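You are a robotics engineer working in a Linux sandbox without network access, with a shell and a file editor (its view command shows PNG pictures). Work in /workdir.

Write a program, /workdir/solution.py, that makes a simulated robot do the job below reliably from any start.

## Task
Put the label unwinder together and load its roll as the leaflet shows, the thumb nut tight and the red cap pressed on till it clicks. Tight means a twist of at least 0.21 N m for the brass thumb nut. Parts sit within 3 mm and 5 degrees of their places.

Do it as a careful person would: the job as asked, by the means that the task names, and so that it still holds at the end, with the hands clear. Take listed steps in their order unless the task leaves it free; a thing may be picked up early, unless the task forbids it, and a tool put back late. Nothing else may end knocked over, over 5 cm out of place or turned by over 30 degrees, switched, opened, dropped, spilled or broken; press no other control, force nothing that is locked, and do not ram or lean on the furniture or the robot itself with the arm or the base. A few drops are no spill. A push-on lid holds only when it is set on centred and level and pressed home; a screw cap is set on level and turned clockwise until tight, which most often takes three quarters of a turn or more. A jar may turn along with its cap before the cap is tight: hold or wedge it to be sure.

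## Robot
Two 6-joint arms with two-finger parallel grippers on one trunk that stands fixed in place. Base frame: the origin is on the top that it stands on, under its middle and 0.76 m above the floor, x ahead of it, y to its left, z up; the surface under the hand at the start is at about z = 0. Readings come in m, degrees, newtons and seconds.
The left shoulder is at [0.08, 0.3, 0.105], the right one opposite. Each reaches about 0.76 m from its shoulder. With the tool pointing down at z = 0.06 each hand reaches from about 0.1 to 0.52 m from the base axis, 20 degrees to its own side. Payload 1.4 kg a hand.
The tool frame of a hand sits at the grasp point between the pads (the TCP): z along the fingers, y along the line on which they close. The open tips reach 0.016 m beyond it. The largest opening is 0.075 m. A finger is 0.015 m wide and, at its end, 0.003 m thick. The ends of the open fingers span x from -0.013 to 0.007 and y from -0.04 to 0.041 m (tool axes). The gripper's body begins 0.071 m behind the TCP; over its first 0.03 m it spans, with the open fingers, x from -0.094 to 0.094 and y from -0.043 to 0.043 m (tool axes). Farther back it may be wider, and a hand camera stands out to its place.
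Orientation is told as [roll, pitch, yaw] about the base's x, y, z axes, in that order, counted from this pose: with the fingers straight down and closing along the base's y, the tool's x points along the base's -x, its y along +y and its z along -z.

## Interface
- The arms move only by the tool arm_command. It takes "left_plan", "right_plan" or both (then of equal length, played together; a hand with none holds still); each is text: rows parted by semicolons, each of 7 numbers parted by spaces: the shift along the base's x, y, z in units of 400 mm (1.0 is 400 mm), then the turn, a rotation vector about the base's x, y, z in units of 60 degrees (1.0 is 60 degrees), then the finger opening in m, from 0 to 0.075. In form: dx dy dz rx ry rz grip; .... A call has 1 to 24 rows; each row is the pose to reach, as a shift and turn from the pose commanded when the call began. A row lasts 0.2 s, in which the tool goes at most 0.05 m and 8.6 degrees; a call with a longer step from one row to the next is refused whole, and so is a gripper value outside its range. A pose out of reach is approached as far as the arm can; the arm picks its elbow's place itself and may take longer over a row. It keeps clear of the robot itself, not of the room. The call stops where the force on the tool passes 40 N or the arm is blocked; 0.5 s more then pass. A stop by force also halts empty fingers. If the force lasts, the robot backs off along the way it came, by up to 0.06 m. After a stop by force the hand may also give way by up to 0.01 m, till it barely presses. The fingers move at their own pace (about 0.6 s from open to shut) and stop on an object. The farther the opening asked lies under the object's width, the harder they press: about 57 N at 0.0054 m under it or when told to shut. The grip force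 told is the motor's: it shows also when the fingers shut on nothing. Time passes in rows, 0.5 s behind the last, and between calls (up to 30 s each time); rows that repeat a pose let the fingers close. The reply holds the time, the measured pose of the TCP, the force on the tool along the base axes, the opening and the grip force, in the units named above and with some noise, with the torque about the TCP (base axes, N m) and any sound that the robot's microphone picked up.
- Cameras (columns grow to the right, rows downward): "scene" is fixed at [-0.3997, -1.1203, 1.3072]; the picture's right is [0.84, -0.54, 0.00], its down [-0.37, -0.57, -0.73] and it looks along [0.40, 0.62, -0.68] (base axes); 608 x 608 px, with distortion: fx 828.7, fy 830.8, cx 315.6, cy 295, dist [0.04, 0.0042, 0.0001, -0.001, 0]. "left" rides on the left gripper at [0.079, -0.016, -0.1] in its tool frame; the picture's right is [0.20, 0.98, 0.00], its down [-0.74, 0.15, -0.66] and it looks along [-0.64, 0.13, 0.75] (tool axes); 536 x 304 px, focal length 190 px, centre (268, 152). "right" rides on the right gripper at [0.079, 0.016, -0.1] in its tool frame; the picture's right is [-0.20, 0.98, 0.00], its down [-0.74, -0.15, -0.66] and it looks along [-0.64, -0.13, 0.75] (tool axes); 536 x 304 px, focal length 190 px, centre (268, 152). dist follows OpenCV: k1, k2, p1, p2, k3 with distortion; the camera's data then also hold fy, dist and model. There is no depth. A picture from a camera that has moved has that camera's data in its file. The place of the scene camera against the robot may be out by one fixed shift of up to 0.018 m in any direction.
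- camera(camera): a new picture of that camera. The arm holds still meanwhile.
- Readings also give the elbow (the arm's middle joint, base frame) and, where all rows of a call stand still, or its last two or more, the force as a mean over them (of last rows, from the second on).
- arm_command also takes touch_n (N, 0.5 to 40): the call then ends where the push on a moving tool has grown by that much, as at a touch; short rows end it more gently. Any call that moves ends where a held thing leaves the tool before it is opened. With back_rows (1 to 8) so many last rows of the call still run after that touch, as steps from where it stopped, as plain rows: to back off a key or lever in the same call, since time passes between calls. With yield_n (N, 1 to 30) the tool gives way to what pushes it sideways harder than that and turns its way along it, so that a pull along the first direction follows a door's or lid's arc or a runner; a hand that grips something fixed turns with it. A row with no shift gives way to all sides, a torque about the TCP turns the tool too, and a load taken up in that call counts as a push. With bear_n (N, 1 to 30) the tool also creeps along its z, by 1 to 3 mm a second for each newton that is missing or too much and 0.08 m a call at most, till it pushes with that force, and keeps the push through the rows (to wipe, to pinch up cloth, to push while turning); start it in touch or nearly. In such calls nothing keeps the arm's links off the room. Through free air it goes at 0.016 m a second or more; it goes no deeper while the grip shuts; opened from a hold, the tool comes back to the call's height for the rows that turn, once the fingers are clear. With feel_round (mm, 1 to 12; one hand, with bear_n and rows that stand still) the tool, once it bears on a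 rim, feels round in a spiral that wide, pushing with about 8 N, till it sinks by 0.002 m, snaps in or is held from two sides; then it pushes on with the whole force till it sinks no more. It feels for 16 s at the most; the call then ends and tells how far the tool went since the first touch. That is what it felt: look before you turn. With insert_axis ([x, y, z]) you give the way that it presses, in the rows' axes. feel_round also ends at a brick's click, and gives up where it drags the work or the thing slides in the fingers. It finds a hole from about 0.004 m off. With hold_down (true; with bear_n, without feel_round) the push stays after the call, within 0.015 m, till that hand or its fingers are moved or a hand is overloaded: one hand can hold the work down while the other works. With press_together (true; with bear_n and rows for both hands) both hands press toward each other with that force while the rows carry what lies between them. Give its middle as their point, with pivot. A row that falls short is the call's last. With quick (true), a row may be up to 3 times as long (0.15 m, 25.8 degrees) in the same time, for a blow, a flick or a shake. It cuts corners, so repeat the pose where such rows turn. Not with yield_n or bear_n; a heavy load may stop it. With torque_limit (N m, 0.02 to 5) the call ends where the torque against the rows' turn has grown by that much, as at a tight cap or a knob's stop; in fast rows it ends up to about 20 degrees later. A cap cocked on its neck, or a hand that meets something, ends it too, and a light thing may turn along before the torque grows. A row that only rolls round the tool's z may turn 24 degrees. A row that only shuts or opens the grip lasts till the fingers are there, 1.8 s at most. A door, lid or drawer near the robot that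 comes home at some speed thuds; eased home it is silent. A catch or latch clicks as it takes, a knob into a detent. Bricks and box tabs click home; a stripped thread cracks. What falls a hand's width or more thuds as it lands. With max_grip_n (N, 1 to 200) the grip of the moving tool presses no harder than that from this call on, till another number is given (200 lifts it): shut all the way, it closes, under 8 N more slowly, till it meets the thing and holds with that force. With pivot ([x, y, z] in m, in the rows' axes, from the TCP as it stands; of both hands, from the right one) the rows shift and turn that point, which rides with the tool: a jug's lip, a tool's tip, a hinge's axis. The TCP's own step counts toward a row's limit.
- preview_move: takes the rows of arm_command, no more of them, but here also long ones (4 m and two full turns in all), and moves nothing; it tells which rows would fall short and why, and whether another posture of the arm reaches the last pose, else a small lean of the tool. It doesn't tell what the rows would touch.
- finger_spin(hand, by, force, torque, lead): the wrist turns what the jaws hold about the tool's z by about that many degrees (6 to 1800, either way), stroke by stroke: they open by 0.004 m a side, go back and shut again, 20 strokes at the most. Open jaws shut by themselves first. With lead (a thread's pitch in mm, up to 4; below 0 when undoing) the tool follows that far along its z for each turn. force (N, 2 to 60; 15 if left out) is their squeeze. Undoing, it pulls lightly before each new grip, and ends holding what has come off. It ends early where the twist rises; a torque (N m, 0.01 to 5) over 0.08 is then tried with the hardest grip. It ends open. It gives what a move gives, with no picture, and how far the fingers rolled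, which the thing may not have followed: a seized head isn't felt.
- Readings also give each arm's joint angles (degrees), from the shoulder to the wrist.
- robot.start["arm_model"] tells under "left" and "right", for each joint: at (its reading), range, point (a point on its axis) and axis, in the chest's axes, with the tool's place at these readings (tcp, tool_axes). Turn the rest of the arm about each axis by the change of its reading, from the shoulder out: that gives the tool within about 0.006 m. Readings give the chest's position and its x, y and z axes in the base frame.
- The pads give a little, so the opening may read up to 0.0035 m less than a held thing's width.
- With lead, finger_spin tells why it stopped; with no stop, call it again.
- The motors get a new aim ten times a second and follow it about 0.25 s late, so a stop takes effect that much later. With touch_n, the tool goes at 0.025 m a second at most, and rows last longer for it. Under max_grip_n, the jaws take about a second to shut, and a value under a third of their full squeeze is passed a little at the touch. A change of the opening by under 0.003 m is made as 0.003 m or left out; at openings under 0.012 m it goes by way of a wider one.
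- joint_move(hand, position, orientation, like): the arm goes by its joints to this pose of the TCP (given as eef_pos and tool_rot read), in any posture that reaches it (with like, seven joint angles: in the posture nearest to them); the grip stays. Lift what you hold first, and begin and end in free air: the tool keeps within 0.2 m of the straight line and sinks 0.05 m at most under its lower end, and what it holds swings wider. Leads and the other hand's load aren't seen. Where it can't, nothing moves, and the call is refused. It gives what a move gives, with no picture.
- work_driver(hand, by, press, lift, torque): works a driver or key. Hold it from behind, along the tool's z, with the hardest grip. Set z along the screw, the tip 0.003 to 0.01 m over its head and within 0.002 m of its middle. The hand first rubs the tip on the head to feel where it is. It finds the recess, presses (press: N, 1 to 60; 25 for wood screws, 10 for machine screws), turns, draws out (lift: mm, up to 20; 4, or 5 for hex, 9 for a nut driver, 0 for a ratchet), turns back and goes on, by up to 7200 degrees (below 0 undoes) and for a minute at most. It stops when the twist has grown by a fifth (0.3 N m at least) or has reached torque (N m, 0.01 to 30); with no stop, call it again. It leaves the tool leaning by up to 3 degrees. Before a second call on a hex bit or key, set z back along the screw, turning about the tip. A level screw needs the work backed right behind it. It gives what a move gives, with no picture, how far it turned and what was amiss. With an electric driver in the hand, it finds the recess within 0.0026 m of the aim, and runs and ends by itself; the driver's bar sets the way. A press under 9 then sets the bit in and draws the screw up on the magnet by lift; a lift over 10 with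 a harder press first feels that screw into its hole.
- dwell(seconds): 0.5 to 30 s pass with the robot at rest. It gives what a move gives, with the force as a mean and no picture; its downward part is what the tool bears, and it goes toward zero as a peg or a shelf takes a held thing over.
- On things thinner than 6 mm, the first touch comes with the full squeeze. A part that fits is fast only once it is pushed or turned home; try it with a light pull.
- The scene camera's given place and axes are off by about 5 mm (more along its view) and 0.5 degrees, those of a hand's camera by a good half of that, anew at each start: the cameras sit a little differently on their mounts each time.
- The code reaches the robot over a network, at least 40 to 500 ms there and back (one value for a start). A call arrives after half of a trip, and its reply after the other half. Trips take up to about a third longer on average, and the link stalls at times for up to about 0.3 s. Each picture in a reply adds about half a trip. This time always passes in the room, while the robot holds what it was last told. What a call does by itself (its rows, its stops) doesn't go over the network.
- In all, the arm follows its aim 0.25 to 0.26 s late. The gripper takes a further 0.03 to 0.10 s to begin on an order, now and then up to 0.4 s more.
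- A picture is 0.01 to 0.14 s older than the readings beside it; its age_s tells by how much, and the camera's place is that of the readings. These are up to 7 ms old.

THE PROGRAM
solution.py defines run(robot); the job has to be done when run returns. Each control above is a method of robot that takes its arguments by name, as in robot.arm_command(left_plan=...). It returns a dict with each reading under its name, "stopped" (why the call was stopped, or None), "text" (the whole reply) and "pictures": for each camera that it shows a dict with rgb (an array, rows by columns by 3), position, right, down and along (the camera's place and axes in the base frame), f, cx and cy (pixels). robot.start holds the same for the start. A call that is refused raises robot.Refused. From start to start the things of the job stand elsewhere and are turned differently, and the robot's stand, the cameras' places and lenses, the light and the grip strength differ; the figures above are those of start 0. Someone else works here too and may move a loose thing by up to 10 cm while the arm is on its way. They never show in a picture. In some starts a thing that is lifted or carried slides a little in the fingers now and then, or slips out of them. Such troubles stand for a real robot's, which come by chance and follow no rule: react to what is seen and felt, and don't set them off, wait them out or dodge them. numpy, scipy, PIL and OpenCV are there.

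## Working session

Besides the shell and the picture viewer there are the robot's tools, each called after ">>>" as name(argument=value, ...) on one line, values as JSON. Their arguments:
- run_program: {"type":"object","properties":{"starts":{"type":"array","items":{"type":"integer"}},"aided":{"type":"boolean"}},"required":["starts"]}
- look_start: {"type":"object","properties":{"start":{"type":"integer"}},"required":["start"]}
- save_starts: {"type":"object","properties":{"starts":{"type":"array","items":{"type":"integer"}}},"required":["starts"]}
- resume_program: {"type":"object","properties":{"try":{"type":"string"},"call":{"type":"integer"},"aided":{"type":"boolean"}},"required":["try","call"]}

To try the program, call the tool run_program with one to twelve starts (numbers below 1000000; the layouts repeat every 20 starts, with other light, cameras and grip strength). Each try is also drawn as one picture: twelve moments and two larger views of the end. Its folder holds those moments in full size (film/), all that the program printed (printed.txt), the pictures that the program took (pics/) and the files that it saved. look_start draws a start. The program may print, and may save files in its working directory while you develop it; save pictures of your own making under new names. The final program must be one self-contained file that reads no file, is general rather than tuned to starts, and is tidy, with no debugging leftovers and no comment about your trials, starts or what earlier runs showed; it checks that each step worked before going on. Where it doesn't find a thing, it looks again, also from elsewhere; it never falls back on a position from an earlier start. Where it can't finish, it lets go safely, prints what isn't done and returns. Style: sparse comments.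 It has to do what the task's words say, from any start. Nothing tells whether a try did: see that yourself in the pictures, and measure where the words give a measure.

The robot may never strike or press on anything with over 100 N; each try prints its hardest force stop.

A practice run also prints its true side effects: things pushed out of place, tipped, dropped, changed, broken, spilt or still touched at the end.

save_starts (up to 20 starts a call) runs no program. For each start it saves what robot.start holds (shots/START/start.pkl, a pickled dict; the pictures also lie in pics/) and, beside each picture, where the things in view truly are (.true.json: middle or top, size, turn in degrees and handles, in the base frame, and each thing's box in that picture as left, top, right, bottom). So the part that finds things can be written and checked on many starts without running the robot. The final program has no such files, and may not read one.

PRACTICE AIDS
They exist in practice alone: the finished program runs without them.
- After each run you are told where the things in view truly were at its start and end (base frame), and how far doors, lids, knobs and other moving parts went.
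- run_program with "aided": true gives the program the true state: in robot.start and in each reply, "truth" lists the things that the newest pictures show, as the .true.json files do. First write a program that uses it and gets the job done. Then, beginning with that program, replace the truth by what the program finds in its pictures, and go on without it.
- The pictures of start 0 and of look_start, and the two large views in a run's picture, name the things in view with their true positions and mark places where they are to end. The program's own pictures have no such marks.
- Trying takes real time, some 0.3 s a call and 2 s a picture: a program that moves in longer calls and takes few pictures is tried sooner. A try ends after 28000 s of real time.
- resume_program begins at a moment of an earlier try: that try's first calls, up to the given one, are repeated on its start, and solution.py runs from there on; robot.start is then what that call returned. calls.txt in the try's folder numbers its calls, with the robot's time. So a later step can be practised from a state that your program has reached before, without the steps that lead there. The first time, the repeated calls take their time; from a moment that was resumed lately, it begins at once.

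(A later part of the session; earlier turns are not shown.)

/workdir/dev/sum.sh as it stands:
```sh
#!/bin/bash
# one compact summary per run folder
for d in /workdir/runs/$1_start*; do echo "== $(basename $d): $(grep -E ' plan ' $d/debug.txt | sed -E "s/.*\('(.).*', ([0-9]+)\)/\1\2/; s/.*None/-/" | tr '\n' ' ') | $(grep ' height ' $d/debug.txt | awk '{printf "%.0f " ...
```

>>> run_program(starts=[4,14,15,0,1,6,8,10,12,13,17], aided=true)

```text
start 4: the program ran to its end; ended at 629 s after 396 calls; force stops 0; side effects: none; picture: runs/019_start4/film.png
truly, at the start (base frame, m): unwinder base middle [0.299, -0.199, 0.053], turned -167.0 degrees; brake collar middle [0.232, -0.518, 0.01], turned -106.0 degrees; blue hub flange middle [0.3, 0.146, 0.017], turned -95.0 degrees; blank label roll middle [0.317, -0.547, 0.025], turned -106.0 degrees; orange top flange middle [0.428, 0.134, 0.013], turned -95.0 degrees; guide roller middle [0.299, -0.63, 0.029], turned -106.0 degrees; brass thumb nut middle [0.234, -0.601, 0.012], turned -106.0 degrees; red post cap middle [0.183, -0.571, 0.012], turned -106.0 degrees; left end divider middle [0.445, 0.294, 0.045], turned -91.0 degrees; label unwinder leaflet middle [0.545, -0.216, 0.133], turned -89.0 degrees; flange tray middle [0.364, 0.14, 0.005], turned -95.0 degrees; status card middle [0.602, 0.179, 0.033], turned -91.0 degrees; tall carton middle [0.317, 0.545, 0.143], turned -97.0 degrees; pending sign stand middle [0.663, 0.178, 0.026], turned -91.0 degrees; flat carton middle [0.623, 0.506, 0.053], turned -100.0 degrees; unwinder parts tray middle [0.253, -0.571, 0.01], turned -106.0 degrees
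truly, at the end (base frame, m): unwinder base middle [0.299, -0.199, 0.053], turned -167.0 degrees; blue hub flange middle [0.333, -0.191, 0.039], turned -176.0 degrees; orange top flange middle [0.333, -0.191, 0.079], turned -179.0 degrees; guide roller middle [0.299, -0.63, 0.029], turned -106.0 degrees; brass thumb nut middle [0.207, -0.222, 0.022], turned -43.0 degrees; red post cap middle [0.183, -0.571, 0.012], turned -106.0 degrees; unwinder parts tray middle [0.253, -0.571, 0.01], turned -106.0 degrees; left end divider middle [0.445, 0.294, 0.045], turned -91.0 degrees; tall carton middle [0.317, 0.545, 0.143], turned -97.0 degrees; flange tray middle [0.364, 0.14, 0.005], turned -95.0 degrees; status card middle [0.188, -0.785, 0.033], turned -90.0 degrees; in-progress sign stand middle [0.249, -0.785, 0.026], turned -90.0 degrees; status card middle [0.602, 0.179, 0.033], turned -91.0 degrees; label unwinder leaflet middle [0.545, -0.216, 0.133], turned -89.0 degrees; status card middle [0.388, -0.785, 0.033], turned -90.0 degrees; brown-taped carton middle [0.61, 0.544, 0.195], turned -93.0 degrees
Not done: thumb nut, guide roller, red cap.

start 14: the program ran to its end; ended at 815 s after 466 calls; force stops 0; side effects: none; picture: runs/019_start14/film.png
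truly, at the start (base frame, m): unwinder base middle [0.2, -0.008, 0.053], turned 177.0 degrees; brake collar middle [0.316, -0.306, 0.01], turned -69.0 degrees; blue hub flange middle [0.285, 0.386, 0.017], turned -89.0 degrees; blank label roll middle [0.402, -0.279, 0.025], turned -69.0 degrees; orange top flange middle [0.413, 0.388, 0.013], turned -89.0 degrees; guide roller middle [0.437, -0.357, 0.029], turned -69.0 degrees; brass thumb nut middle [0.368, -0.372, 0.012], turned -69.0 degrees; red post cap middle [0.308, -0.379, 0.012], turned -69.0 degrees; unwinder parts tray middle [0.365, -0.336, 0.01], turned -69.0 degrees; flange tray middle [0.349, 0.387, 0.005], turned -89.0 degrees; label unwinder leaflet middle [0.528, 0.033, 0.133], turned -74.0 degrees; status card middle [0.438, -0.535, 0.033], turned -90.0 degrees; done sign stand middle [0.499, -0.535, 0.026], turned -90.0 degrees; in-progress sign stand middle [0.299, -0.535, 0.026], turned -90.0 degrees; spare lane divider middle [0.515, -0.625, 0.045], turned -90.0 degrees; status card middle [0.638, -0.535, 0.033], turned -90.0 degrees
truly, at the end (base frame, m): unwinder base middle [0.2, -0.008, 0.053], turned 177.0 degrees; blue hub flange middle [0.236, -0.009, 0.039], turned 44.0 degrees; blank label roll middle [0.236, -0.009, 0.05], turned -147.0 degrees; orange top flange middle [0.236, -0.009, 0.079], turned 43.0 degrees; guide roller middle [0.134, 0.017, 0.051], turned -44.0 degrees; brass thumb nut middle [0.235, -0.01, 0.096], turned -10.0 degrees; red post cap middle [0.134, 0.016, 0.086], turned 29.0 degrees; status card middle [0.238, -0.535, 0.033], turned -90.0 degrees; in-progress sign stand middle [0.299, -0.535, 0.026], turned -90.0 degrees; flange tray middle [0.349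, 0.387, 0.005], turned -89.0 degrees; unwinder parts tray middle [0.367, -0.33, 0.01], turned -70.0 degrees; status card middle [0.438, -0.535, 0.033], turned -90.0 degrees; done sign stand middle [0.499, -0.535, 0.026], turned -90.0 degrees; left end divider middle [0.495, 0.544, 0.045], turned -91.0 degrees; label unwinder leaflet middle [0.528, 0.033, 0.133], turned -74.0 degrees; spare lane divider middle [0.515, -0.625, 0.045], turned -90.0 degrees
The unwinder is assembled.

start 15: the program ran to its end; ended at 715 s after 406 calls; force stops 0; side effects: none; picture: runs/019_start15/film.png
truly, at the start (base frame, m): unwinder base middle [0.205, -0.145, 0.053], turned -63.0 degrees; brake collar middle [0.258, -0.427, 0.01], turned -88.0 degrees; blue hub flange middle [0.259, 0.218, 0.017], turned -90.0 degrees; blank label roll middle [0.348, -0.429, 0.025], turned -88.0 degrees; orange top flange middle [0.387, 0.217, 0.013], turned -90.0 degrees; guide roller middle [0.356, -0.514, 0.029], turned -88.0 degrees; brass thumb nut middle [0.286, -0.506, 0.012], turned -88.0 degrees; red post cap middle [0.228, -0.493, 0.012], turned -88.0 degrees; left end divider middle [0.445, 0.394, 0.045], turned -91.0 degrees; unwinder parts tray middle [0.295, -0.471, 0.01], turned -88.0 degrees; flange tray middle [0.323, 0.218, 0.005], turned -90.0 degrees; status card middle [0.188, -0.685, 0.033], turned -90.0 degrees; in-progress sign stand middle [0.249, -0.685, 0.026], turned -90.0 degrees; status card middle [0.602, 0.279, 0.033], turned -91.0 degrees; status card middle [0.388, -0.685, 0.033], turned -90.0 degrees; pending sign stand middle [0.663, 0.278, 0.026], turned -91.0 degrees
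truly, at the end (base frame, m): unwinder base middle [0.205, -0.145, 0.053], turned -63.0 degrees; blue hub flange middle [0.189, -0.114, 0.039], turned -140.0 degrees; orange top flange middle [0.188, -0.114, 0.079], turned -147.0 degrees; guide roller middle [0.218, -0.214, 0.051], turned -21.0 degrees; brass thumb nut middle [0.189, -0.114, 0.096], turned -24.0 degrees; red post cap middle [0.217, -0.215, 0.086], turned -8.0 degrees; flange tray middle [0.323, 0.217, 0.005], turned -90.0 degrees; unwinder parts tray middle [0.295, -0.471, 0.01], turned -88.0 degrees; left end divider middle [0.445, 0.394, 0.045], turned -91.0 degrees; status card middle [0.188, -0.685, 0.033], turned -90.0 degrees; in-progress sign stand middle [0.249, -0.685, 0.026], turned -90.0 degrees; tall carton middle [0.317, 0.645, 0.143], turned -97.0 degrees; status card middle [0.388, -0.685, 0.033], turned -90.0 degrees; status card middle [0.602, 0.279, 0.033], turned -91.0 degrees; done sign stand middle [0.449, -0.685, 0.026], turned -90.0 degrees; pending sign stand middle [0.663, 0.278, 0.026], turned -91.0 degrees
The unwinder is assembled.

start 0: the program ran to its end; ended at 715 s after 426 calls; force stops 0; side effects: none; picture: runs/019_start0/film.png
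truly, at the start (base frame, m): unwinder base middle [0.178, 0.052, 0.053], turned 20.0 degrees; brake collar middle [0.398, -0.303, 0.01], turned -79.0 degrees; blue hub flange middle [0.333, 0.404, 0.017], turned -92.0 degrees; blank label roll middle [0.488, -0.291, 0.025], turned -79.0 degrees; orange top flange middle [0.46, 0.399, 0.013], turned -92.0 degrees; guide roller middle [0.509, -0.373, 0.029], turned -79.0 degrees; brass thumb nut middle [0.438, -0.377, 0.012], turned -79.0 degrees; red post cap middle [0.378, -0.373, 0.012], turned -79.0 degrees; unwinder parts tray middle [0.441, -0.341, 0.01], turned -79.0 degrees; flange tray middle [0.396, 0.402, 0.005], turned -92.0 degrees; status card middle [0.438, -0.535, 0.033], turned -90.0 degrees; done sign stand middle [0.499, -0.535, 0.026], turned -90.0 degrees; in-progress sign stand middle [0.299, -0.535, 0.026], turned -90.0 degrees; left end divider middle [0.495, 0.544, 0.045], turned -91.0 degrees; status card middle [0.652, 0.429, 0.033], turned -91.0 degrees; status card middle [0.238, -0.535, 0.033], turned -90.0 degrees
truly, at the end (base frame, m): unwinder base middle [0.178, 0.052, 0.053], turned 20.0 degrees; blue hub flange middle [0.144, 0.04, 0.039], turned 178.0 degrees; orange top flange middle [0.144, 0.041, 0.079], turned 163.0 degrees; status card middle [0.238, -0.535, 0.033], turned -90.0 degrees; in-progress sign stand middle [0.299, -0.535, 0.026], turned -90.0 degrees; flange tray middle [0.396, 0.402, 0.005], turned -92.0 degrees; status card middle [0.438, -0.535, 0.033], turned -90.0 degrees; unwinder parts tray middle [0.439, -0.34, 0.01], turned -79.0 degrees; done sign stand middle [0.499, -0.535, 0.026], turned -90.0 degrees; left end divider middle [0.495, 0.544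, 0.045], turned -91.0 degrees; spare lane divider middle [0.515, -0.625, 0.045], turned -90.0 degrees; label unwinder leaflet middle [0.569, 0.044, 0.133], turned -83.0 degrees; spare lane divider middle [0.515, -0.675, 0.045], turned -90.0 degrees
The unwinder is assembled.

start 1: the program ran to its end; ended at 672 s after 393 calls; force stops 0; side effects: none; picture: runs/019_start1/film.png
truly, at the start (base frame, m): unwinder base middle [0.215, -0.009, 0.053], turned -145.0 degrees; brake collar middle [0.288, -0.288, 0.01], turned -77.0 degrees; blue hub flange middle [0.31, 0.357, 0.017], turned -84.0 degrees; blank label roll middle [0.376, -0.272, 0.025], turned -77.0 degrees; orange top flange middle [0.437, 0.369, 0.013], turned -84.0 degrees; guide roller middle [0.401, -0.354, 0.029], turned -77.0 degrees; brass thumb nut middle [0.33, -0.36, 0.012], turned -77.0 degrees; red post cap middle [0.27, -0.359, 0.012], turned -77.0 degrees; flange tray middle [0.374, 0.363, 0.005], turned -84.0 degrees; unwinder parts tray middle [0.332, -0.324, 0.01], turned -77.0 degrees; status card middle [0.438, -0.535, 0.033], turned -90.0 degrees; done sign stand middle [0.499, -0.535, 0.026], turned -90.0 degrees; in-progress sign stand middle [0.299, -0.535, 0.026], turned -90.0 degrees; left end divider middle [0.495, 0.544, 0.045], turned -91.0 degrees; status card middle [0.652, 0.429, 0.033], turned -91.0 degrees; status card middle [0.238, -0.535, 0.033], turned -90.0 degrees
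truly, at the end (base frame, m): unwinder base middle [0.215, -0.009, 0.053], turned -145.0 degrees; blue hub flange middle [0.244, 0.011, 0.039], turned -161.0 degrees; orange top flange middle [0.244, 0.011, 0.079], turned -154.0 degrees; guide roller middle [0.149, -0.032, 0.051], turned 4.0 degrees; brass thumb nut middle [0.244, 0.011, 0.096], turned 16.0 degrees; status card middle [0.238, -0.535, 0.033], turned -90.0 degrees; in-progress sign stand middle [0.299, -0.535, 0.026], turned -90.0 degrees; flange tray middle [0.374, 0.363, 0.005], turned -84.0 degrees; unwinder parts tray middle [0.332, -0.324, 0.01], turned -77.0 degrees; status card middle [0.438, -0.535, 0.033], turned -90.0 degrees; done sign stand middle [0.499, -0.535, 0.026], turned -90.0 degrees; left end divider middle [0.495, 0.544, 0.045], turned -91.0 degrees; spare lane divider middle [0.515, -0.625, 0.045], turned -90.0 degrees; label unwinder leaflet middle [0.574, 0.041, 0.133], turned -88.0 degrees; spare lane divider middle [0.515, -0.675, 0.045], turned -90.0 degrees; status card middle [0.652, 0.429, 0.033], turned -91.0 degrees
The unwinder is assembled.

start 6: the program ran to its end; ended at 678 s after 417 calls; force stops 0; side effects: none; picture: runs/019_start6/film.png
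truly, at the start (base frame, m): unwinder base middle [0.26, -0.09, 0.053], turned 24.0 degrees; brake collar middle [0.408, -0.385, 0.01], turned -91.0 degrees; blue hub flange middle [0.248, 0.244, 0.017], turned -92.0 degrees; blank label roll middle [0.498, -0.391, 0.025], turned -91.0 degrees; orange top flange middle [0.376, 0.239, 0.013], turned -92.0 degrees; guide roller middle [0.502, -0.476, 0.029], turned -91.0 degrees; brass thumb nut middle [0.432, -0.466, 0.012], turned -91.0 degrees; red post cap middle [0.374, -0.45, 0.012], turned -91.0 degrees; flange tray middle [0.312, 0.242, 0.005], turned -92.0 degrees; status card middle [0.238, -0.635, 0.033], turned -90.0 degrees; in-progress sign stand middle [0.299, -0.635, 0.026], turned -90.0 degrees; left end divider middle [0.495, 0.444, 0.045], turned -91.0 degrees; unwinder parts tray middle [0.442, -0.431, 0.01], turned -91.0 degrees; status card middle [0.438, -0.635, 0.033], turned -90.0 degrees; status card middle [0.652, 0.329, 0.033], turned -91.0 degrees; done sign stand middle [0.499, -0.635, 0.026], turned -90.0 degrees
truly, at the end (base frame, m): unwinder base middle [0.26, -0.09, 0.053], turned 24.0 degrees; blue hub flange middle [0.227, -0.104, 0.039], turned -162.0 degrees; blank label roll middle [0.227, -0.103, 0.05], turned -86.0 degrees; orange top flange middle [0.227, -0.104, 0.079], turned -146.0 degrees; guide roller middle [0.331, -0.081, 0.051], turned 9.0 degrees; brass thumb nut middle [0.228, -0.104, 0.096], turned -15.0 degrees; red post cap middle [0.33, -0.081, 0.086], turned -24.0 degrees; flange tray middle [0.312, 0.241, 0.005], turned -92.0 degrees; status card middle [0.238, -0.635, 0.033], turned -90.0 degrees; in-progress sign stand middle [0.299, -0.635, 0.026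], turned -90.0 degrees; unwinder parts tray middle [0.443, -0.43, 0.01], turned -90.0 degrees; left end divider middle [0.495, 0.444, 0.045], turned -91.0 degrees; status card middle [0.438, -0.635, 0.033], turned -90.0 degrees; done sign stand middle [0.499, -0.635, 0.026], turned -90.0 degrees; status card middle [0.652, 0.329, 0.033], turned -91.0 degrees
The unwinder is assembled.

start 8: the program ran to its end; ended at 705 s after 411 calls; force stops 0; side effects: none; picture: runs/019_start8/film.png
truly, at the start (base frame, m): unwinder base middle [0.209, 0.046, 0.053], turned 121.0 degrees; brake collar middle [0.303, -0.308, 0.01], turned -82.0 degrees; blue hub flange middle [0.295, 0.372, 0.017], turned -99.0 degrees; blank label roll middle [0.393, -0.299, 0.025], turned -82.0 degrees; orange top flange middle [0.421, 0.351, 0.013], turned -99.0 degrees; guide roller middle [0.41, -0.383, 0.029], turned -82.0 degrees; brass thumb nut middle [0.339, -0.383, 0.012], turned -82.0 degrees; red post cap middle [0.28, -0.377, 0.012], turned -82.0 degrees; flange tray middle [0.358, 0.362, 0.005], turned -99.0 degrees; unwinder parts tray middle [0.344, -0.347, 0.01], turned -82.0 degrees; status card middle [0.438, -0.535, 0.033], turned -90.0 degrees; done sign stand middle [0.499, -0.535, 0.026], turned -90.0 degrees; in-progress sign stand middle [0.299, -0.535, 0.026], turned -90.0 degrees; left end divider middle [0.495, 0.544, 0.045], turned -91.0 degrees; status card middle [0.652, 0.429, 0.033], turned -91.0 degrees; status card middle [0.238, -0.535, 0.033], turned -90.0 degrees
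truly, at the end (base frame, m): unwinder base middle [0.209, 0.047, 0.053], turned 121.0 degrees; blue hub flange middle [0.227, 0.017, 0.039], turned 163.0 degrees; blank label roll middle [0.227, 0.018, 0.05], turned -13.0 degrees; orange top flange middle [0.227, 0.017, 0.079], turned -128.0 degrees; guide roller middle [0.191, 0.116, 0.051], turned -16.0 degrees; brass thumb nut middle [0.227, 0.017, 0.096], turned 37.0 degrees; red post cap middle [0.191, 0.115, 0.086], turned 7.0 degrees; status card middle [0.238, -0.535, 0.033], turned -90.0 degrees; flange tray middle [0.358, 0.362, 0.005], turned -99.0 degrees; in-progress sign stand middle [0.299, -0.535, 0.026], turned -90.0 degrees; unwinder parts tray middle [0.343, -0.347, 0.01], turned -82.0 degrees; status card middle [0.438, -0.535, 0.033], turned -90.0 degrees; done sign stand middle [0.499, -0.535, 0.026], turned -90.0 degrees; left end divider middle [0.495, 0.544, 0.045], turned -91.0 degrees; spare lane divider middle [0.515, -0.625, 0.045], turned -90.0 degrees; label unwinder leaflet middle [0.547, 0.014, 0.133], turned -102.0 degrees
The unwinder is assembled.

start 10: the program ran to its end; ended at 652 s after 380 calls; force stops 0; side effects: none; picture: runs/019_start10/film.png
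truly, at the start (base frame, m): unwinder base middle [0.252, -0.131, 0.053], turned -160.0 degrees; brake collar middle [0.313, -0.488, 0.01], turned -99.0 degrees; blue hub flange middle [0.246, 0.133, 0.017], turned -87.0 degrees; blank label roll middle [0.401, -0.507, 0.025], turned -99.0 degrees; orange top flange middle [0.374, 0.14, 0.013], turned -87.0 degrees; guide roller middle [0.393, -0.592, 0.029], turned -99.0 degrees; brass thumb nut middle [0.325, -0.571, 0.012], turned -99.0 degrees; red post cap middle [0.27, -0.548, 0.012], turned -99.0 degrees; left end divider middle [0.495, 0.344, 0.045], turned -91.0 degrees; unwinder parts tray middle [0.341, -0.538, 0.01], turned -99.0 degrees; flange tray middle [0.31, 0.137, 0.005], turned -87.0 degrees; status card middle [0.238, -0.735, 0.033], turned -90.0 degrees; in-progress sign stand middle [0.299, -0.735, 0.026], turned -90.0 degrees; status card middle [0.652, 0.229, 0.033], turned -91.0 degrees; tall carton middle [0.367, 0.595, 0.143], turned -97.0 degrees; pending sign stand middle [0.713, 0.228, 0.026], turned -91.0 degrees
truly, at the end (base frame, m): unwinder base middle [0.252, -0.131, 0.053], turned -160.0 degrees; blue hub flange middle [0.285, -0.119, 0.039], turned -119.0 degrees; blank label roll middle [0.284, -0.119, 0.05], turned -43.0 degrees; orange top flange middle [0.286, -0.119, 0.079], turned -109.0 degrees; guide roller middle [0.182, -0.136, 0.051], turned -62.0 degrees; brass thumb nut middle [0.285, -0.119, 0.096], turned -26.0 degrees; red post cap middle [0.182, -0.136, 0.086], turned 10.0 degrees; flange tray middle [0.31, 0.137, 0.005], turned -87.0 degrees; unwinder parts tray middle [0.341, -0.538, 0.01], turned -99.0 degrees; status card middle [0.238, -0.735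, 0.033], turned -90.0 degrees; in-progress sign stand middle [0.299, -0.735, 0.026], turned -90.0 degrees; status card middle [0.438, -0.735, 0.033], turned -90.0 degrees; status card middle [0.652, 0.229, 0.033], turned -91.0 degrees
The unwinder is assembled.

start 12: the program ran to its end; ended at 722 s after 456 calls; force stops 0; side effects: none; picture: runs/019_start12/film.png
truly, at the start (base frame, m): unwinder base middle [0.229, -0.216, 0.053], turned 60.0 degrees; brake collar middle [0.231, -0.566, 0.01], turned -83.0 degrees; blue hub flange middle [0.318, 0.094, 0.017], turned -72.0 degrees; blank label roll middle [0.321, -0.559, 0.025], turned -83.0 degrees; orange top flange middle [0.44, 0.132, 0.013], turned -72.0 degrees; guide roller middle [0.337, -0.643, 0.029], turned -83.0 degrees; brass thumb nut middle [0.266, -0.642, 0.012], turned -83.0 degrees; red post cap middle [0.206, -0.634, 0.012], turned -83.0 degrees; left end divider middle [0.445, 0.294, 0.045], turned -91.0 degrees; status card middle [0.188, -0.785, 0.033], turned -90.0 degrees; flange tray middle [0.379, 0.113, 0.005], turned -72.0 degrees; in-progress sign stand middle [0.249, -0.785, 0.026], turned -90.0 degrees; unwinder parts tray middle [0.271, -0.606, 0.01], turned -83.0 degrees; status card middle [0.602, 0.179, 0.033], turned -91.0 degrees; tall carton middle [0.317, 0.545, 0.143], turned -97.0 degrees; pending sign stand middle [0.663, 0.178, 0.026], turned -91.0 degrees
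truly, at the end (base frame, m): unwinder base middle [0.229, -0.217, 0.053], turned 60.0 degrees; blue hub flange middle [0.212, -0.247, 0.039], turned 121.0 degrees; blank label roll middle [0.213, -0.247, 0.05], turned -140.0 degrees; orange top flange middle [0.211, -0.247, 0.079], turned 53.0 degrees; guide roller middle [0.281, -0.167, 0.051], turned -44.0 degrees; brass thumb nut middle [0.212, -0.247, 0.096], turned -48.0 degrees; red post cap middle [0.28, -0.167, 0.086], turned 10.0 degrees; left end divider middle [0.445, 0.294, 0.045], turned -91.0 degrees; unwinder parts tray middle [0.272, -0.605, 0.01], turned -83.0 degrees; flange tray middle [0.379, 0.113, 0.005], turned -72.0 degrees; label unwinder leaflet middle [0.469, -0.255, 0.133], turned -96.0 degrees; status card middle [0.188, -0.785, 0.033], turned -90.0 degrees; in-progress sign stand middle [0.249, -0.785, 0.026], turned -90.0 degrees; status card middle [0.602, 0.179, 0.033], turned -91.0 degrees; status card middle [0.388, -0.785, 0.033], turned -90.0 degrees
The unwinder is assembled.

start 13: the program ran to its end; ended at 766 s after 443 calls; force stops 0; side effects: none; picture: runs/019_start13/film.png
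truly, at the start (base frame, m): unwinder base middle [0.21, -0.048, 0.053], turned 180.0 degrees; brake collar middle [0.313, -0.396, 0.01], turned -94.0 degrees; blue hub flange middle [0.271, 0.262, 0.017], turned -88.0 degrees; blank label roll middle [0.402, -0.407, 0.025], turned -94.0 degrees; orange top flange middle [0.399, 0.267, 0.013], turned -88.0 degrees; guide roller middle [0.402, -0.492, 0.029], turned -94.0 degrees; brass thumb nut middle [0.332, -0.477, 0.012], turned -94.0 degrees; red post cap middle [0.276, -0.458, 0.012], turned -94.0 degrees; flange tray middle [0.335, 0.265, 0.005], turned -88.0 degrees; unwinder parts tray middle [0.345, -0.443, 0.01], turned -94.0 degrees; status card middle [0.238, -0.635, 0.033], turned -90.0 degrees; in-progress sign stand middle [0.299, -0.635, 0.026], turned -90.0 degrees; left end divider middle [0.495, 0.444, 0.045], turned -91.0 degrees; status card middle [0.438, -0.635, 0.033], turned -90.0 degrees; status card middle [0.652, 0.329, 0.033], turned -91.0 degrees; done sign stand middle [0.499, -0.635, 0.026], turned -90.0 degrees
truly, at the end (base frame, m): unwinder base middle [0.21, -0.048, 0.053], turned 180.0 degrees; blue hub flange middle [0.245, -0.048, 0.039], turned -35.0 degrees; orange top flange middle [0.244, -0.049, 0.079], turned -101.0 degrees; guide roller middle [0.142, -0.027, 0.051], turned 7.0 degrees; brass thumb nut middle [0.245, -0.048, 0.096], turned -26.0 degrees; red post cap middle [0.142, -0.028, 0.086], turned 14.0 degrees; flange tray middle [0.335, 0.265, 0.005], turned -88.0 degrees; unwinder parts tray middle [0.345, -0.443, 0.01], turned -94.0 degrees; status card middle [0.238, -0.635, 0.033], turned -90.0 degrees; in-progress sign stand middle [0.299, -0.635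, 0.026], turned -90.0 degrees; left end divider middle [0.495, 0.444, 0.045], turned -91.0 degrees; status card middle [0.438, -0.635, 0.033], turned -90.0 degrees; done sign stand middle [0.499, -0.635, 0.026], turned -90.0 degrees
The unwinder is assembled.

start 17: the program ran to its end; ended at 733 s after 413 calls; force stops 0; side effects: none; picture: runs/019_start17/film.png
truly, at the start (base frame, m): unwinder base middle [0.284, -0.059, 0.053], turned 91.0 degrees; brake collar middle [0.433, -0.367, 0.01], turned -89.0 degrees; blue hub flange middle [0.268, 0.277, 0.017], turned -93.0 degrees; blank label roll middle [0.523, -0.371, 0.025], turned -89.0 degrees; orange top flange middle [0.396, 0.27, 0.013], turned -93.0 degrees; guide roller middle [0.529, -0.456, 0.029], turned -89.0 degrees; brass thumb nut middle [0.459, -0.447, 0.012], turned -89.0 degrees; red post cap middle [0.401, -0.433, 0.012], turned -89.0 degrees; flange tray middle [0.332, 0.273, 0.005], turned -93.0 degrees; unwinder parts tray middle [0.469, -0.412, 0.01], turned -89.0 degrees; left end divider middle [0.495, 0.444, 0.045], turned -91.0 degrees; label unwinder leaflet middle [0.497, -0.068, 0.133], turned -80.0 degrees; status card middle [0.652, 0.329, 0.033], turned -91.0 degrees; pending sign stand middle [0.713, 0.328, 0.026], turned -91.0 degrees; status card middle [0.438, -0.635, 0.033], turned -90.0 degrees; done sign stand middle [0.499, -0.635, 0.026], turned -90.0 degrees
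truly, at the end (base frame, m): unwinder base middle [0.284, -0.059, 0.053], turned 91.0 degrees; blue hub flange middle [0.285, -0.094, 0.039], turned -129.0 degrees; blank label roll middle [0.285, -0.094, 0.05], turned -39.0 degrees; orange top flange middle [0.284, -0.094, 0.079], turned -148.0 degrees; guide roller middle [0.303, 0.009, 0.051], turned -59.0 degrees; brass thumb nut middle [0.284, -0.094, 0.096], turned 15.0 degrees; flange tray middle [0.332, 0.273, 0.005], turned -93.0 degrees; status card middle [0.238, -0.635, 0.033], turned -90.0 degrees; in-progress sign stand middle [0.299, -0.635, 0.026], turned -90.0 degrees; left end divider middle [0.495, 0.444, 0.045], turned -91.0 degrees; unwinder parts tray middle [0.469, -0.412, 0.01], turned -89.0 degrees; status card middle [0.438, -0.635, 0.033], turned -90.0 degrees; done sign stand middle [0.499, -0.635, 0.026], turned -90.0 degrees; tall carton middle [0.367, 0.695, 0.143], turned -97.0 degrees; status card middle [0.652, 0.329, 0.033], turned -91.0 degrees
The unwinder is assembled.
```

```bash
cd /workdir/dev && ./sum.sh 019 8
```

```text
== 019_start0: r10 l0 r10 l0 r10 r15 r10 r10  | 14 26 29 72 97 88 27 78  | re99 0 fails 1 feel 0
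   #387 Setback: the red cap is not where it was.
== 019_start1: r0 l0 r5 l0 r0 r0 r0  | 14 27 30 72 95 88 26 78  | re99 3 fails 0 feel 0
== 019_start10: r0 l20 r0 l20 r0 r0 r0  | 14 27 30 72 97 88 26 78  | re99 0 fails 1 feel 0
== 019_start12: r0 r0 r15 r5 r5 - r5 r5 r10 r0  | 15 27 30 72 97 89 27 78  | re99 3 fails 1 feel 0
   #30 Setback: the brake collar is not where it was.
   #139 Setback: the label roll slipped out of the fingers.
== 019_start13: r0 l15 r0 l10 r0 r0 r0  | 15 27 29 72 97 89 27 79  | re99 0 fails 1 feel 1
== 019_start14: r10 l10 r10 r10 l10 r10 r0 r0  | 14 27 29 72 97 88 26 78  | re99 3 fails 1 feel 0
   #94 Setback: the blue hub flange slipped out of the fingers.
   #117 Setback: the label roll slipped out of the fingers.
== 019_start15: r0 l15 r0 l15 r0 r0 r0  | 15 27 29 72 98 89 26 78  | re99 0 fails 0 feel 0
== 019_start17: r0 l20 r15 l20 r0 r20 r0  | 14 26 30 72 97 88 26 78  | re99 1 fails 3 feel 0
== 019_start4: r10 - r10 r10 r10 r10 - r10 r10 r10  | 14 27 29 72  | re99 5 fails 11 feel 8
   #110 Setback: the blue hub flange is not where it was.
   #159 Setback: the blue hub flange did not go on.
   #181 Setback: the blue hub flange did not go on.
   #213 Setback: the label roll slipped out of the fingers.
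   #334 Setback: the base is not where it was.
   #340 Setback: the base is not where it was.
   #344 Setback: the base is not where it was.
   #349 Setback: the base is not where it was.
== 019_start6: r0 l15 r0 l15 r0 r10 r10 r0  | 14 26 29 72 98 89 27 78  | re99 3 fails 6 feel 0
   #197 Setback: the base is not where it was.
   #201 Setback: the base is not where it was.
   #342 Setback: the guide roller is not where it was.
== 019_start8: r0 l0 r5 l0 r0 r15 r10  | 14 27 29 72 98 88 26 78  | re99 4 fails 0 feel 0
```

```bash
cd /workdir/runs/019_start4 && awk -F'[# ]' '($2>=136 && $2<=200)' debug.txt | grep -E "blue|Setback|STOP [^N]|feel|base" | grep -v "cand" | sed -E 's/.insert_axis.: \[[^]]*\]//' | cut -c1-175 | head -48
```

```text
#137 track base OK sup 1.00 sh 0.26 su 2.6 re 2.5 [ 295.2 -203.     0. ] true [0.299, -0.199, 0.053] 0
#137 track blue hub flange OK sup 0.76 sh 0.85 su 2.1 re 0.0 [ 330.8 -195.3  134.5] true [0.337, -0.191, 0.145] 1 inhand [ 0.5 -0.3 18.5] [0.2 0.1]
#137 aim blue hub flange [ 1.5 -0.1 27.5] tilt [-0.3 -0.2] F [-0.3 -0.6  0.8] op 0.023
#139 track base OK sup 1.00 sh 0.25 su 1.1 re 2.5 [ 295.2 -202.9    0. ] true [0.299, -0.199, 0.053] 0
#139 track blue hub flange OK sup 0.77 sh 0.85 su 1.3 re 0.0 [ 330.4 -196.6  117.7] true [0.337, -0.192, 0.128] 0 inhand [ 0.5 -0.3 18.5] [0.1 0.1]
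#139 aim blue hub flange [ 1.2 -1.4 10.7] tilt [0.  0.2] F [1.1 0.  1.1] op 0.023
#141 track base OK sup 1.00 sh 0.25 su 2.5 re 2.5 [ 295.2 -202.9    0. ] true [0.299, -0.199, 0.053] 0
#141 track blue hub flange OK sup 0.78 sh 0.85 su 1.1 re 0.0 [ 330.4 -196.   112.9] true [0.337, -0.191, 0.123] 0 inhand [ 0.6 -0.3 18.5] [0.1 0.1]
#141 aim blue hub flange [ 1.2 -0.9  5.9] tilt [0.  0.1] F [ 1.5  0.4 -0.1] op 0.023
#143 track base OK sup 1.00 sh 0.25 su 1.9 re 2.5 [ 295.2 -202.8    0. ] true [0.299, -0.199, 0.053] 0
#143 track blue hub flange OK sup 0.78 sh 0.85 su 1.0 re 0.0 [ 329.5 -195.7  111.2] true [0.336, -0.191, 0.121] 0 inhand [ 0.6 -0.3 18.5] [0.1 0.1]
#143 aim blue hub flange [ 0.3 -0.7  4.2] tilt [0.  0.1] F [ 1.5  0.1 -0.4] op 0.023
#145 track base OK sup 1.00 sh 0.25 su 0.7 re 2.5 [ 295.1 -202.8    0. ] true [0.299, -0.199, 0.053] 0
#145 track blue hub flange OK sup 0.76 sh 0.85 su 0.7 re 0.0 [ 329.6 -195.7  111.1] true [0.336, -0.191, 0.121] 0 inhand [ 0.7 -0.3 18.5] [0.1 0.1]
#145 aim blue hub flange [ 0.3 -0.7  4.1] tilt [0.  0.1] F [ 1.1 -0.1 -0.1] op 0.023
#147 track base OK sup 1.00 sh 0.25 su 0.6 re 2.5 [ 295.1 -202.8    0. ] true [0.299, -0.199, 0.053] 0
#147 track blue hub flange OK sup 0.76 sh 0.85 su 0.7 re 0.0 [ 329.3 -194.8  111.3] true [0.336, -0.19, 0.121] 0 inhand [ 0.7 -0.3 18.5] [0.1 0.1]
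#147 aim blue hub flange [0.1 0.2 4.3] tilt [ 0. -0.] F [ 0.  -0.3 -0.3] op 0.023
#149 arm_command {'bear_n': 5, , 'feel_round': 4} t 219.4 F [-0.5, 1.0, 7.5] M [0.0, -0.01, -0.05] op 0.023 27.5 STOP None ['the right tool went since the first touch: [0.0014
#151 track blue hub flange OK sup 0.83 sh 0.85 su 0.6 re 0.0 [ 331.4 -196.   109.7] true [0.338, -0.191, 0.12] 2 inhand [ 0.7 -0.3 18.5] [0.1 0.1]
#151 low blue hub flange [ 2.2 -1.  81.7] tilt [-1.7 -1.5] F [-1.1 -0.1  1.6] op 0.023
#153 arm_command {'bear_n': 5, , 'feel_round': 4} t 241.0 F [-0.2, 0.6, 6.3] M [0.03, 0.04, -0.02] op 0.023 28.3 STOP None ['the right tool went since the first touch: [0.0006
#155 track blue hub flange OK sup 0.82 sh 0.85 su 1.1 re 0.0 [ 332.1 -196.5  109.3] true [0.338, -0.191, 0.12] 2 inhand [ 0.7 -0.3 18.5] [0.1 0.1]
#155 low blue hub flange [ 2.8 -1.5 81.3] tilt [-0.  -1.4] F [-1.5 -0.5  2.1] op 0.023
#157 arm_command {'bear_n': 5, , 'feel_round': 4} t 262.4 F [-1.9, 1.2, 7.9] M [0.01, 0.02, 0.02] op 0.023 28.0 STOP None ['the right tool went since the first touch: [0.0003,
#159 track blue hub flange OK sup 0.81 sh 0.85 su 1.1 re 0.0 [ 333.3 -198.   109.2] true [0.34, -0.193, 0.119] 2 inhand [ 0.8 -0.3 18.5] [0.1 0.2]
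#159 low blue hub flange [ 4.1 -3.  81.2] tilt [ 0.3 -1.3] F [-2.6  0.2  2.1] op 0.023
#163 track base OK sup 1.00 sh 0.28 su 1.6 re 2.5 [ 295.2 -202.8    0. ] true [0.299, -0.199, 0.053] 0
#163 track blue hub flange OK sup 0.85 sh 0.85 su 0.9 re 0.0 [ 332.1 -197.9  133.1] true [0.339, -0.193, 0.143] 1 inhand [ 0.8 -0.3 18.5] [0.1 0.2]
#163 aim blue hub flange [ 2.8 -2.9 26.1] tilt [-0.6  0.8] F [1.6 0.4 0.2] op 0.023
#165 track base OK sup 1.00 sh 0.28 su 0.7 re 2.5 [ 295.2 -202.8    0. ] true [0.299, -0.199, 0.053] 0
#165 track blue hub flange OK sup 0.85 sh 0.85 su 1.0 re 0.0 [ 327.5 -195.4  117.9] true [0.335, -0.19, 0.128] 1 inhand [ 0.8 -0.3 18.5] [0.1 0.3]
#165 aim blue hub flange [-1.9 -0.4 10.9] tilt [0.4 0.1] F [-0.4  0.1 -0.7] op 0.023
#167 track base OK sup 1.00 sh 0.28 su 0.8 re 2.5 [ 295.2 -202.8    0. ] true [0.299, -0.199, 0.053] 0
#167 track blue hub flange OK sup 0.87 sh 0.85 su 0.8 re 0.0 [ 329.8 -194.5  115.2] true [0.337, -0.19, 0.125] 0 inhand [ 0.8 -0.3 18.5] [0.1 0.3]
#167 aim blue hub flange [0.4 0.6 8.2] tilt [-0.3 -0.1] F [0.6 0.  0.6] op 0.023
#169 track base OK sup 1.00 sh 0.28 su 1.7 re 2.5 [ 295.2 -202.9    0. ] true [0.299, -0.199, 0.053] 0
#169 track blue hub flange OK sup 0.83 sh 0.86 su 0.7 re 0.0 [ 329.  -194.7  112.4] true [0.336, -0.19, 0.122] 0 inhand [ 0.7 -0.4 18.5] [0.1 0.3]
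#169 aim blue hub flange [-0.4  0.4  5.4] tilt [-0.2 -0. ] F [1.6 0.7 0.8] op 0.023
#171 arm_command {'bear_n': 5, , 'feel_round': 4} t 291.2 F [-0.9, 1.8, 9.2] M [-0.03, -0.04, -0.02] op 0.023 27.9 STOP None ['the right tool went since the first touch: [0.00
#173 track blue hub flange OK sup 0.83 sh 0.86 su 0.9 re 0.0 [ 329.3 -195.1  109.6] true [0.336, -0.189, 0.12] 2 inhand [ 0.7 -0.4 18.5] [0.1 0.4]
#173 low blue hub flange [-0.  -0.  81.6] tilt [-0.3 -1.6] F [-1.4  0.5  2.1] op 0.023
#175 arm_command {'bear_n': 5, , 'feel_round': 4} t 312.8 F [-0.1, -1.4, 5.3] M [0.01, 0.02, -0.02] op 0.023 27.6 STOP None ['the right tool went since the first touch: [0.001
#177 track blue hub flange OK sup 0.85 sh 0.86 su 1.2 re 0.0 [ 330.6 -195.5  109.6] true [0.337, -0.191, 0.12] 1 inhand [ 0.8 -0.4 18.5] [0.1 0.4]
#177 low blue hub flange [ 1.3 -0.4 81.6] tilt [-2.  -0.5] F [-1.5 -0.8  3. ] op 0.023
#179 arm_command {'bear_n': 5, , 'feel_round': 4} t 334.2 F [-0.3, 0.4, 5.9] M [0.05, -0.01, -0.03] op 0.023 26.8 STOP None ['the right tool went since the first touch: [0.001
#181 track blue hub flange OK sup 0.81 sh 0.86 su 1.2 re 0.0 [ 332.1 -197.5  109.3] true [0.339, -0.193, 0.12] 1 inhand [ 0.8 -0.3 18.4] [0.1 0.4]
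#181 low blue hub flange [ 2.8 -2.4 81.3] tilt [-0.8 -1.5] F [-1.2  0.4  2.9] op 0.023
```

```bash
cd /workdir/runs/019_start4 && awk -F'[# ]' '($2>=322 && $2<=356)' debug.txt | grep -E "nut|Setback|STOP [^N]|feel|base" | grep -v "cand" | cut -c1-150 | head -16; grep "base FAIL" ../019_start6/debug.txt | cut -c1-110;  python3 -c "
import cv2,numpy as np,glob
ims=[cv2.resize(cv2.imread(f)[:700,300:1400],None,fx=.65,fy=.65,interpolation=cv2.INTER_AREA) for f in ('fit_334_base.jpg','../019_start6/fit_197_base.jpg')]
cv2.imwrite('/workdir/pics/tmp.png',np.hstack(ims))"
```

```text
#323 track thumb nut OK sup 0.92 sh 1.00 su 1.5 re 2.5 [ 227.7 -607.8    5. ] true [0.234, -0.602, 0.012] 0
#325 track thumb nut OK sup 0.91 sh 1.00 su 0.7 re 2.5 [ 227.6 -607.7    5.1] true [0.234, -0.602, 0.012] 0
#327 track thumb nut OK sup 0.88 sh 1.00 su 2.8 re 2.5 [ 227.6 -607.7    5.2] true [0.234, -0.602, 0.012] 0
#329 track thumb nut OK sup 0.93 sh 0.98 su 1.0 re 0.0 [ 228.3 -608.     4.7] true [0.234, -0.601, 0.012] 0 inhand [-0.3 -0.4 16.9] [0.2 0.2]
#329 held thumb nut [-0.3 -0.4 16.9] dx [ 0.6 -0.4 -0.3] [0.2 0.2 0. ] op 0.0275 30.3 F [-0.1  0.5  0.3]
#331 track thumb nut OK sup 0.91 sh 0.98 su 0.4 re 0.0 [ 226.1 -606.2   60.1] true [0.233, -0.599, 0.067] 1 inhand [-0.2 -0.3 16.8] [0.2 0.2]
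#331 held thumb nut [-0.2 -0.3 16.8] dx [ 0.5 -0.3 -0.2] [0.2 0.2 0. ] op 0.0275 29.9 F [ 0.   0.8 -1.5]
#334 track base FAIL sup 0.58 sh 0.50 su 1.5 re 2.5 [ 296.2 -202.     0. ] true [0.299, -0.199, 0.053] 0
#337 track base OK sup 1.00 sh 0.45 su 1.6 re 2.5 [ 296.3 -202.     0. ] true [0.299, -0.199, 0.053] 0
#340 track base FAIL sup 0.63 sh 0.52 su 1.5 re 2.5 [ 296.2 -202.     0. ] true [0.299, -0.199, 0.053] 0
#342 track base OK sup 0.99 sh 0.51 su 1.3 re 2.5 [ 296.2 -202.     0. ] true [0.299, -0.199, 0.053] 0
#344 track base FAIL sup 0.62 sh 0.53 su 2.5 re 2.5 [ 296.2 -202.     0. ] true [0.299, -0.199, 0.053] 0
#346 track base OK sup 1.00 sh 0.49 su 1.1 re 2.5 [ 296.2 -202.     0. ] true [0.299, -0.199, 0.053] 0
#349 track base FAIL sup 0.54 sh 0.54 su 1.4 re 2.5 [ 296.2 -202.1    0. ] true [0.299, -0.199, 0.053] 0
#351 track base OK sup 0.99 sh 0.51 su 1.2 re 2.5 [ 296.2 -202.     0. ] true [0.299, -0.199, 0.053] 0
#353 track base FAIL sup 0.68 sh 0.54 su 1.5 re 2.5 [ 296.2 -202.     0. ] true [0.299, -0.199, 0.053] 0
#4 adopt base FAIL sup 0.92 sh 0.51 su 1.1 re 12.0 [220.8 307.7   0. ] true [0.26, -0.09, 0.053] 0
#59 track base FAIL sup 1.00 sh 0.49 su 0.8 re 14.0 [251.2 -89.4   0. ] true [0.26, -0.09, 0.053] 0
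#139 track base FAIL sup 0.67 sh 0.62 su 3.1 re 2.5 [251.1 -89.8   0. ] true [0.26, -0.09, 0.053] 0
#197 track base FAIL sup 0.65 sh 0.67 su 2.5 re 2.5 [250.8 -89.9   0. ] true [0.26, -0.09, 0.053] 0
#201 track base FAIL sup 0.68 sh 0.69 su 3.1 re 2.5 [250.8 -89.9   0. ] true [0.26, -0.09, 0.053] 0
```

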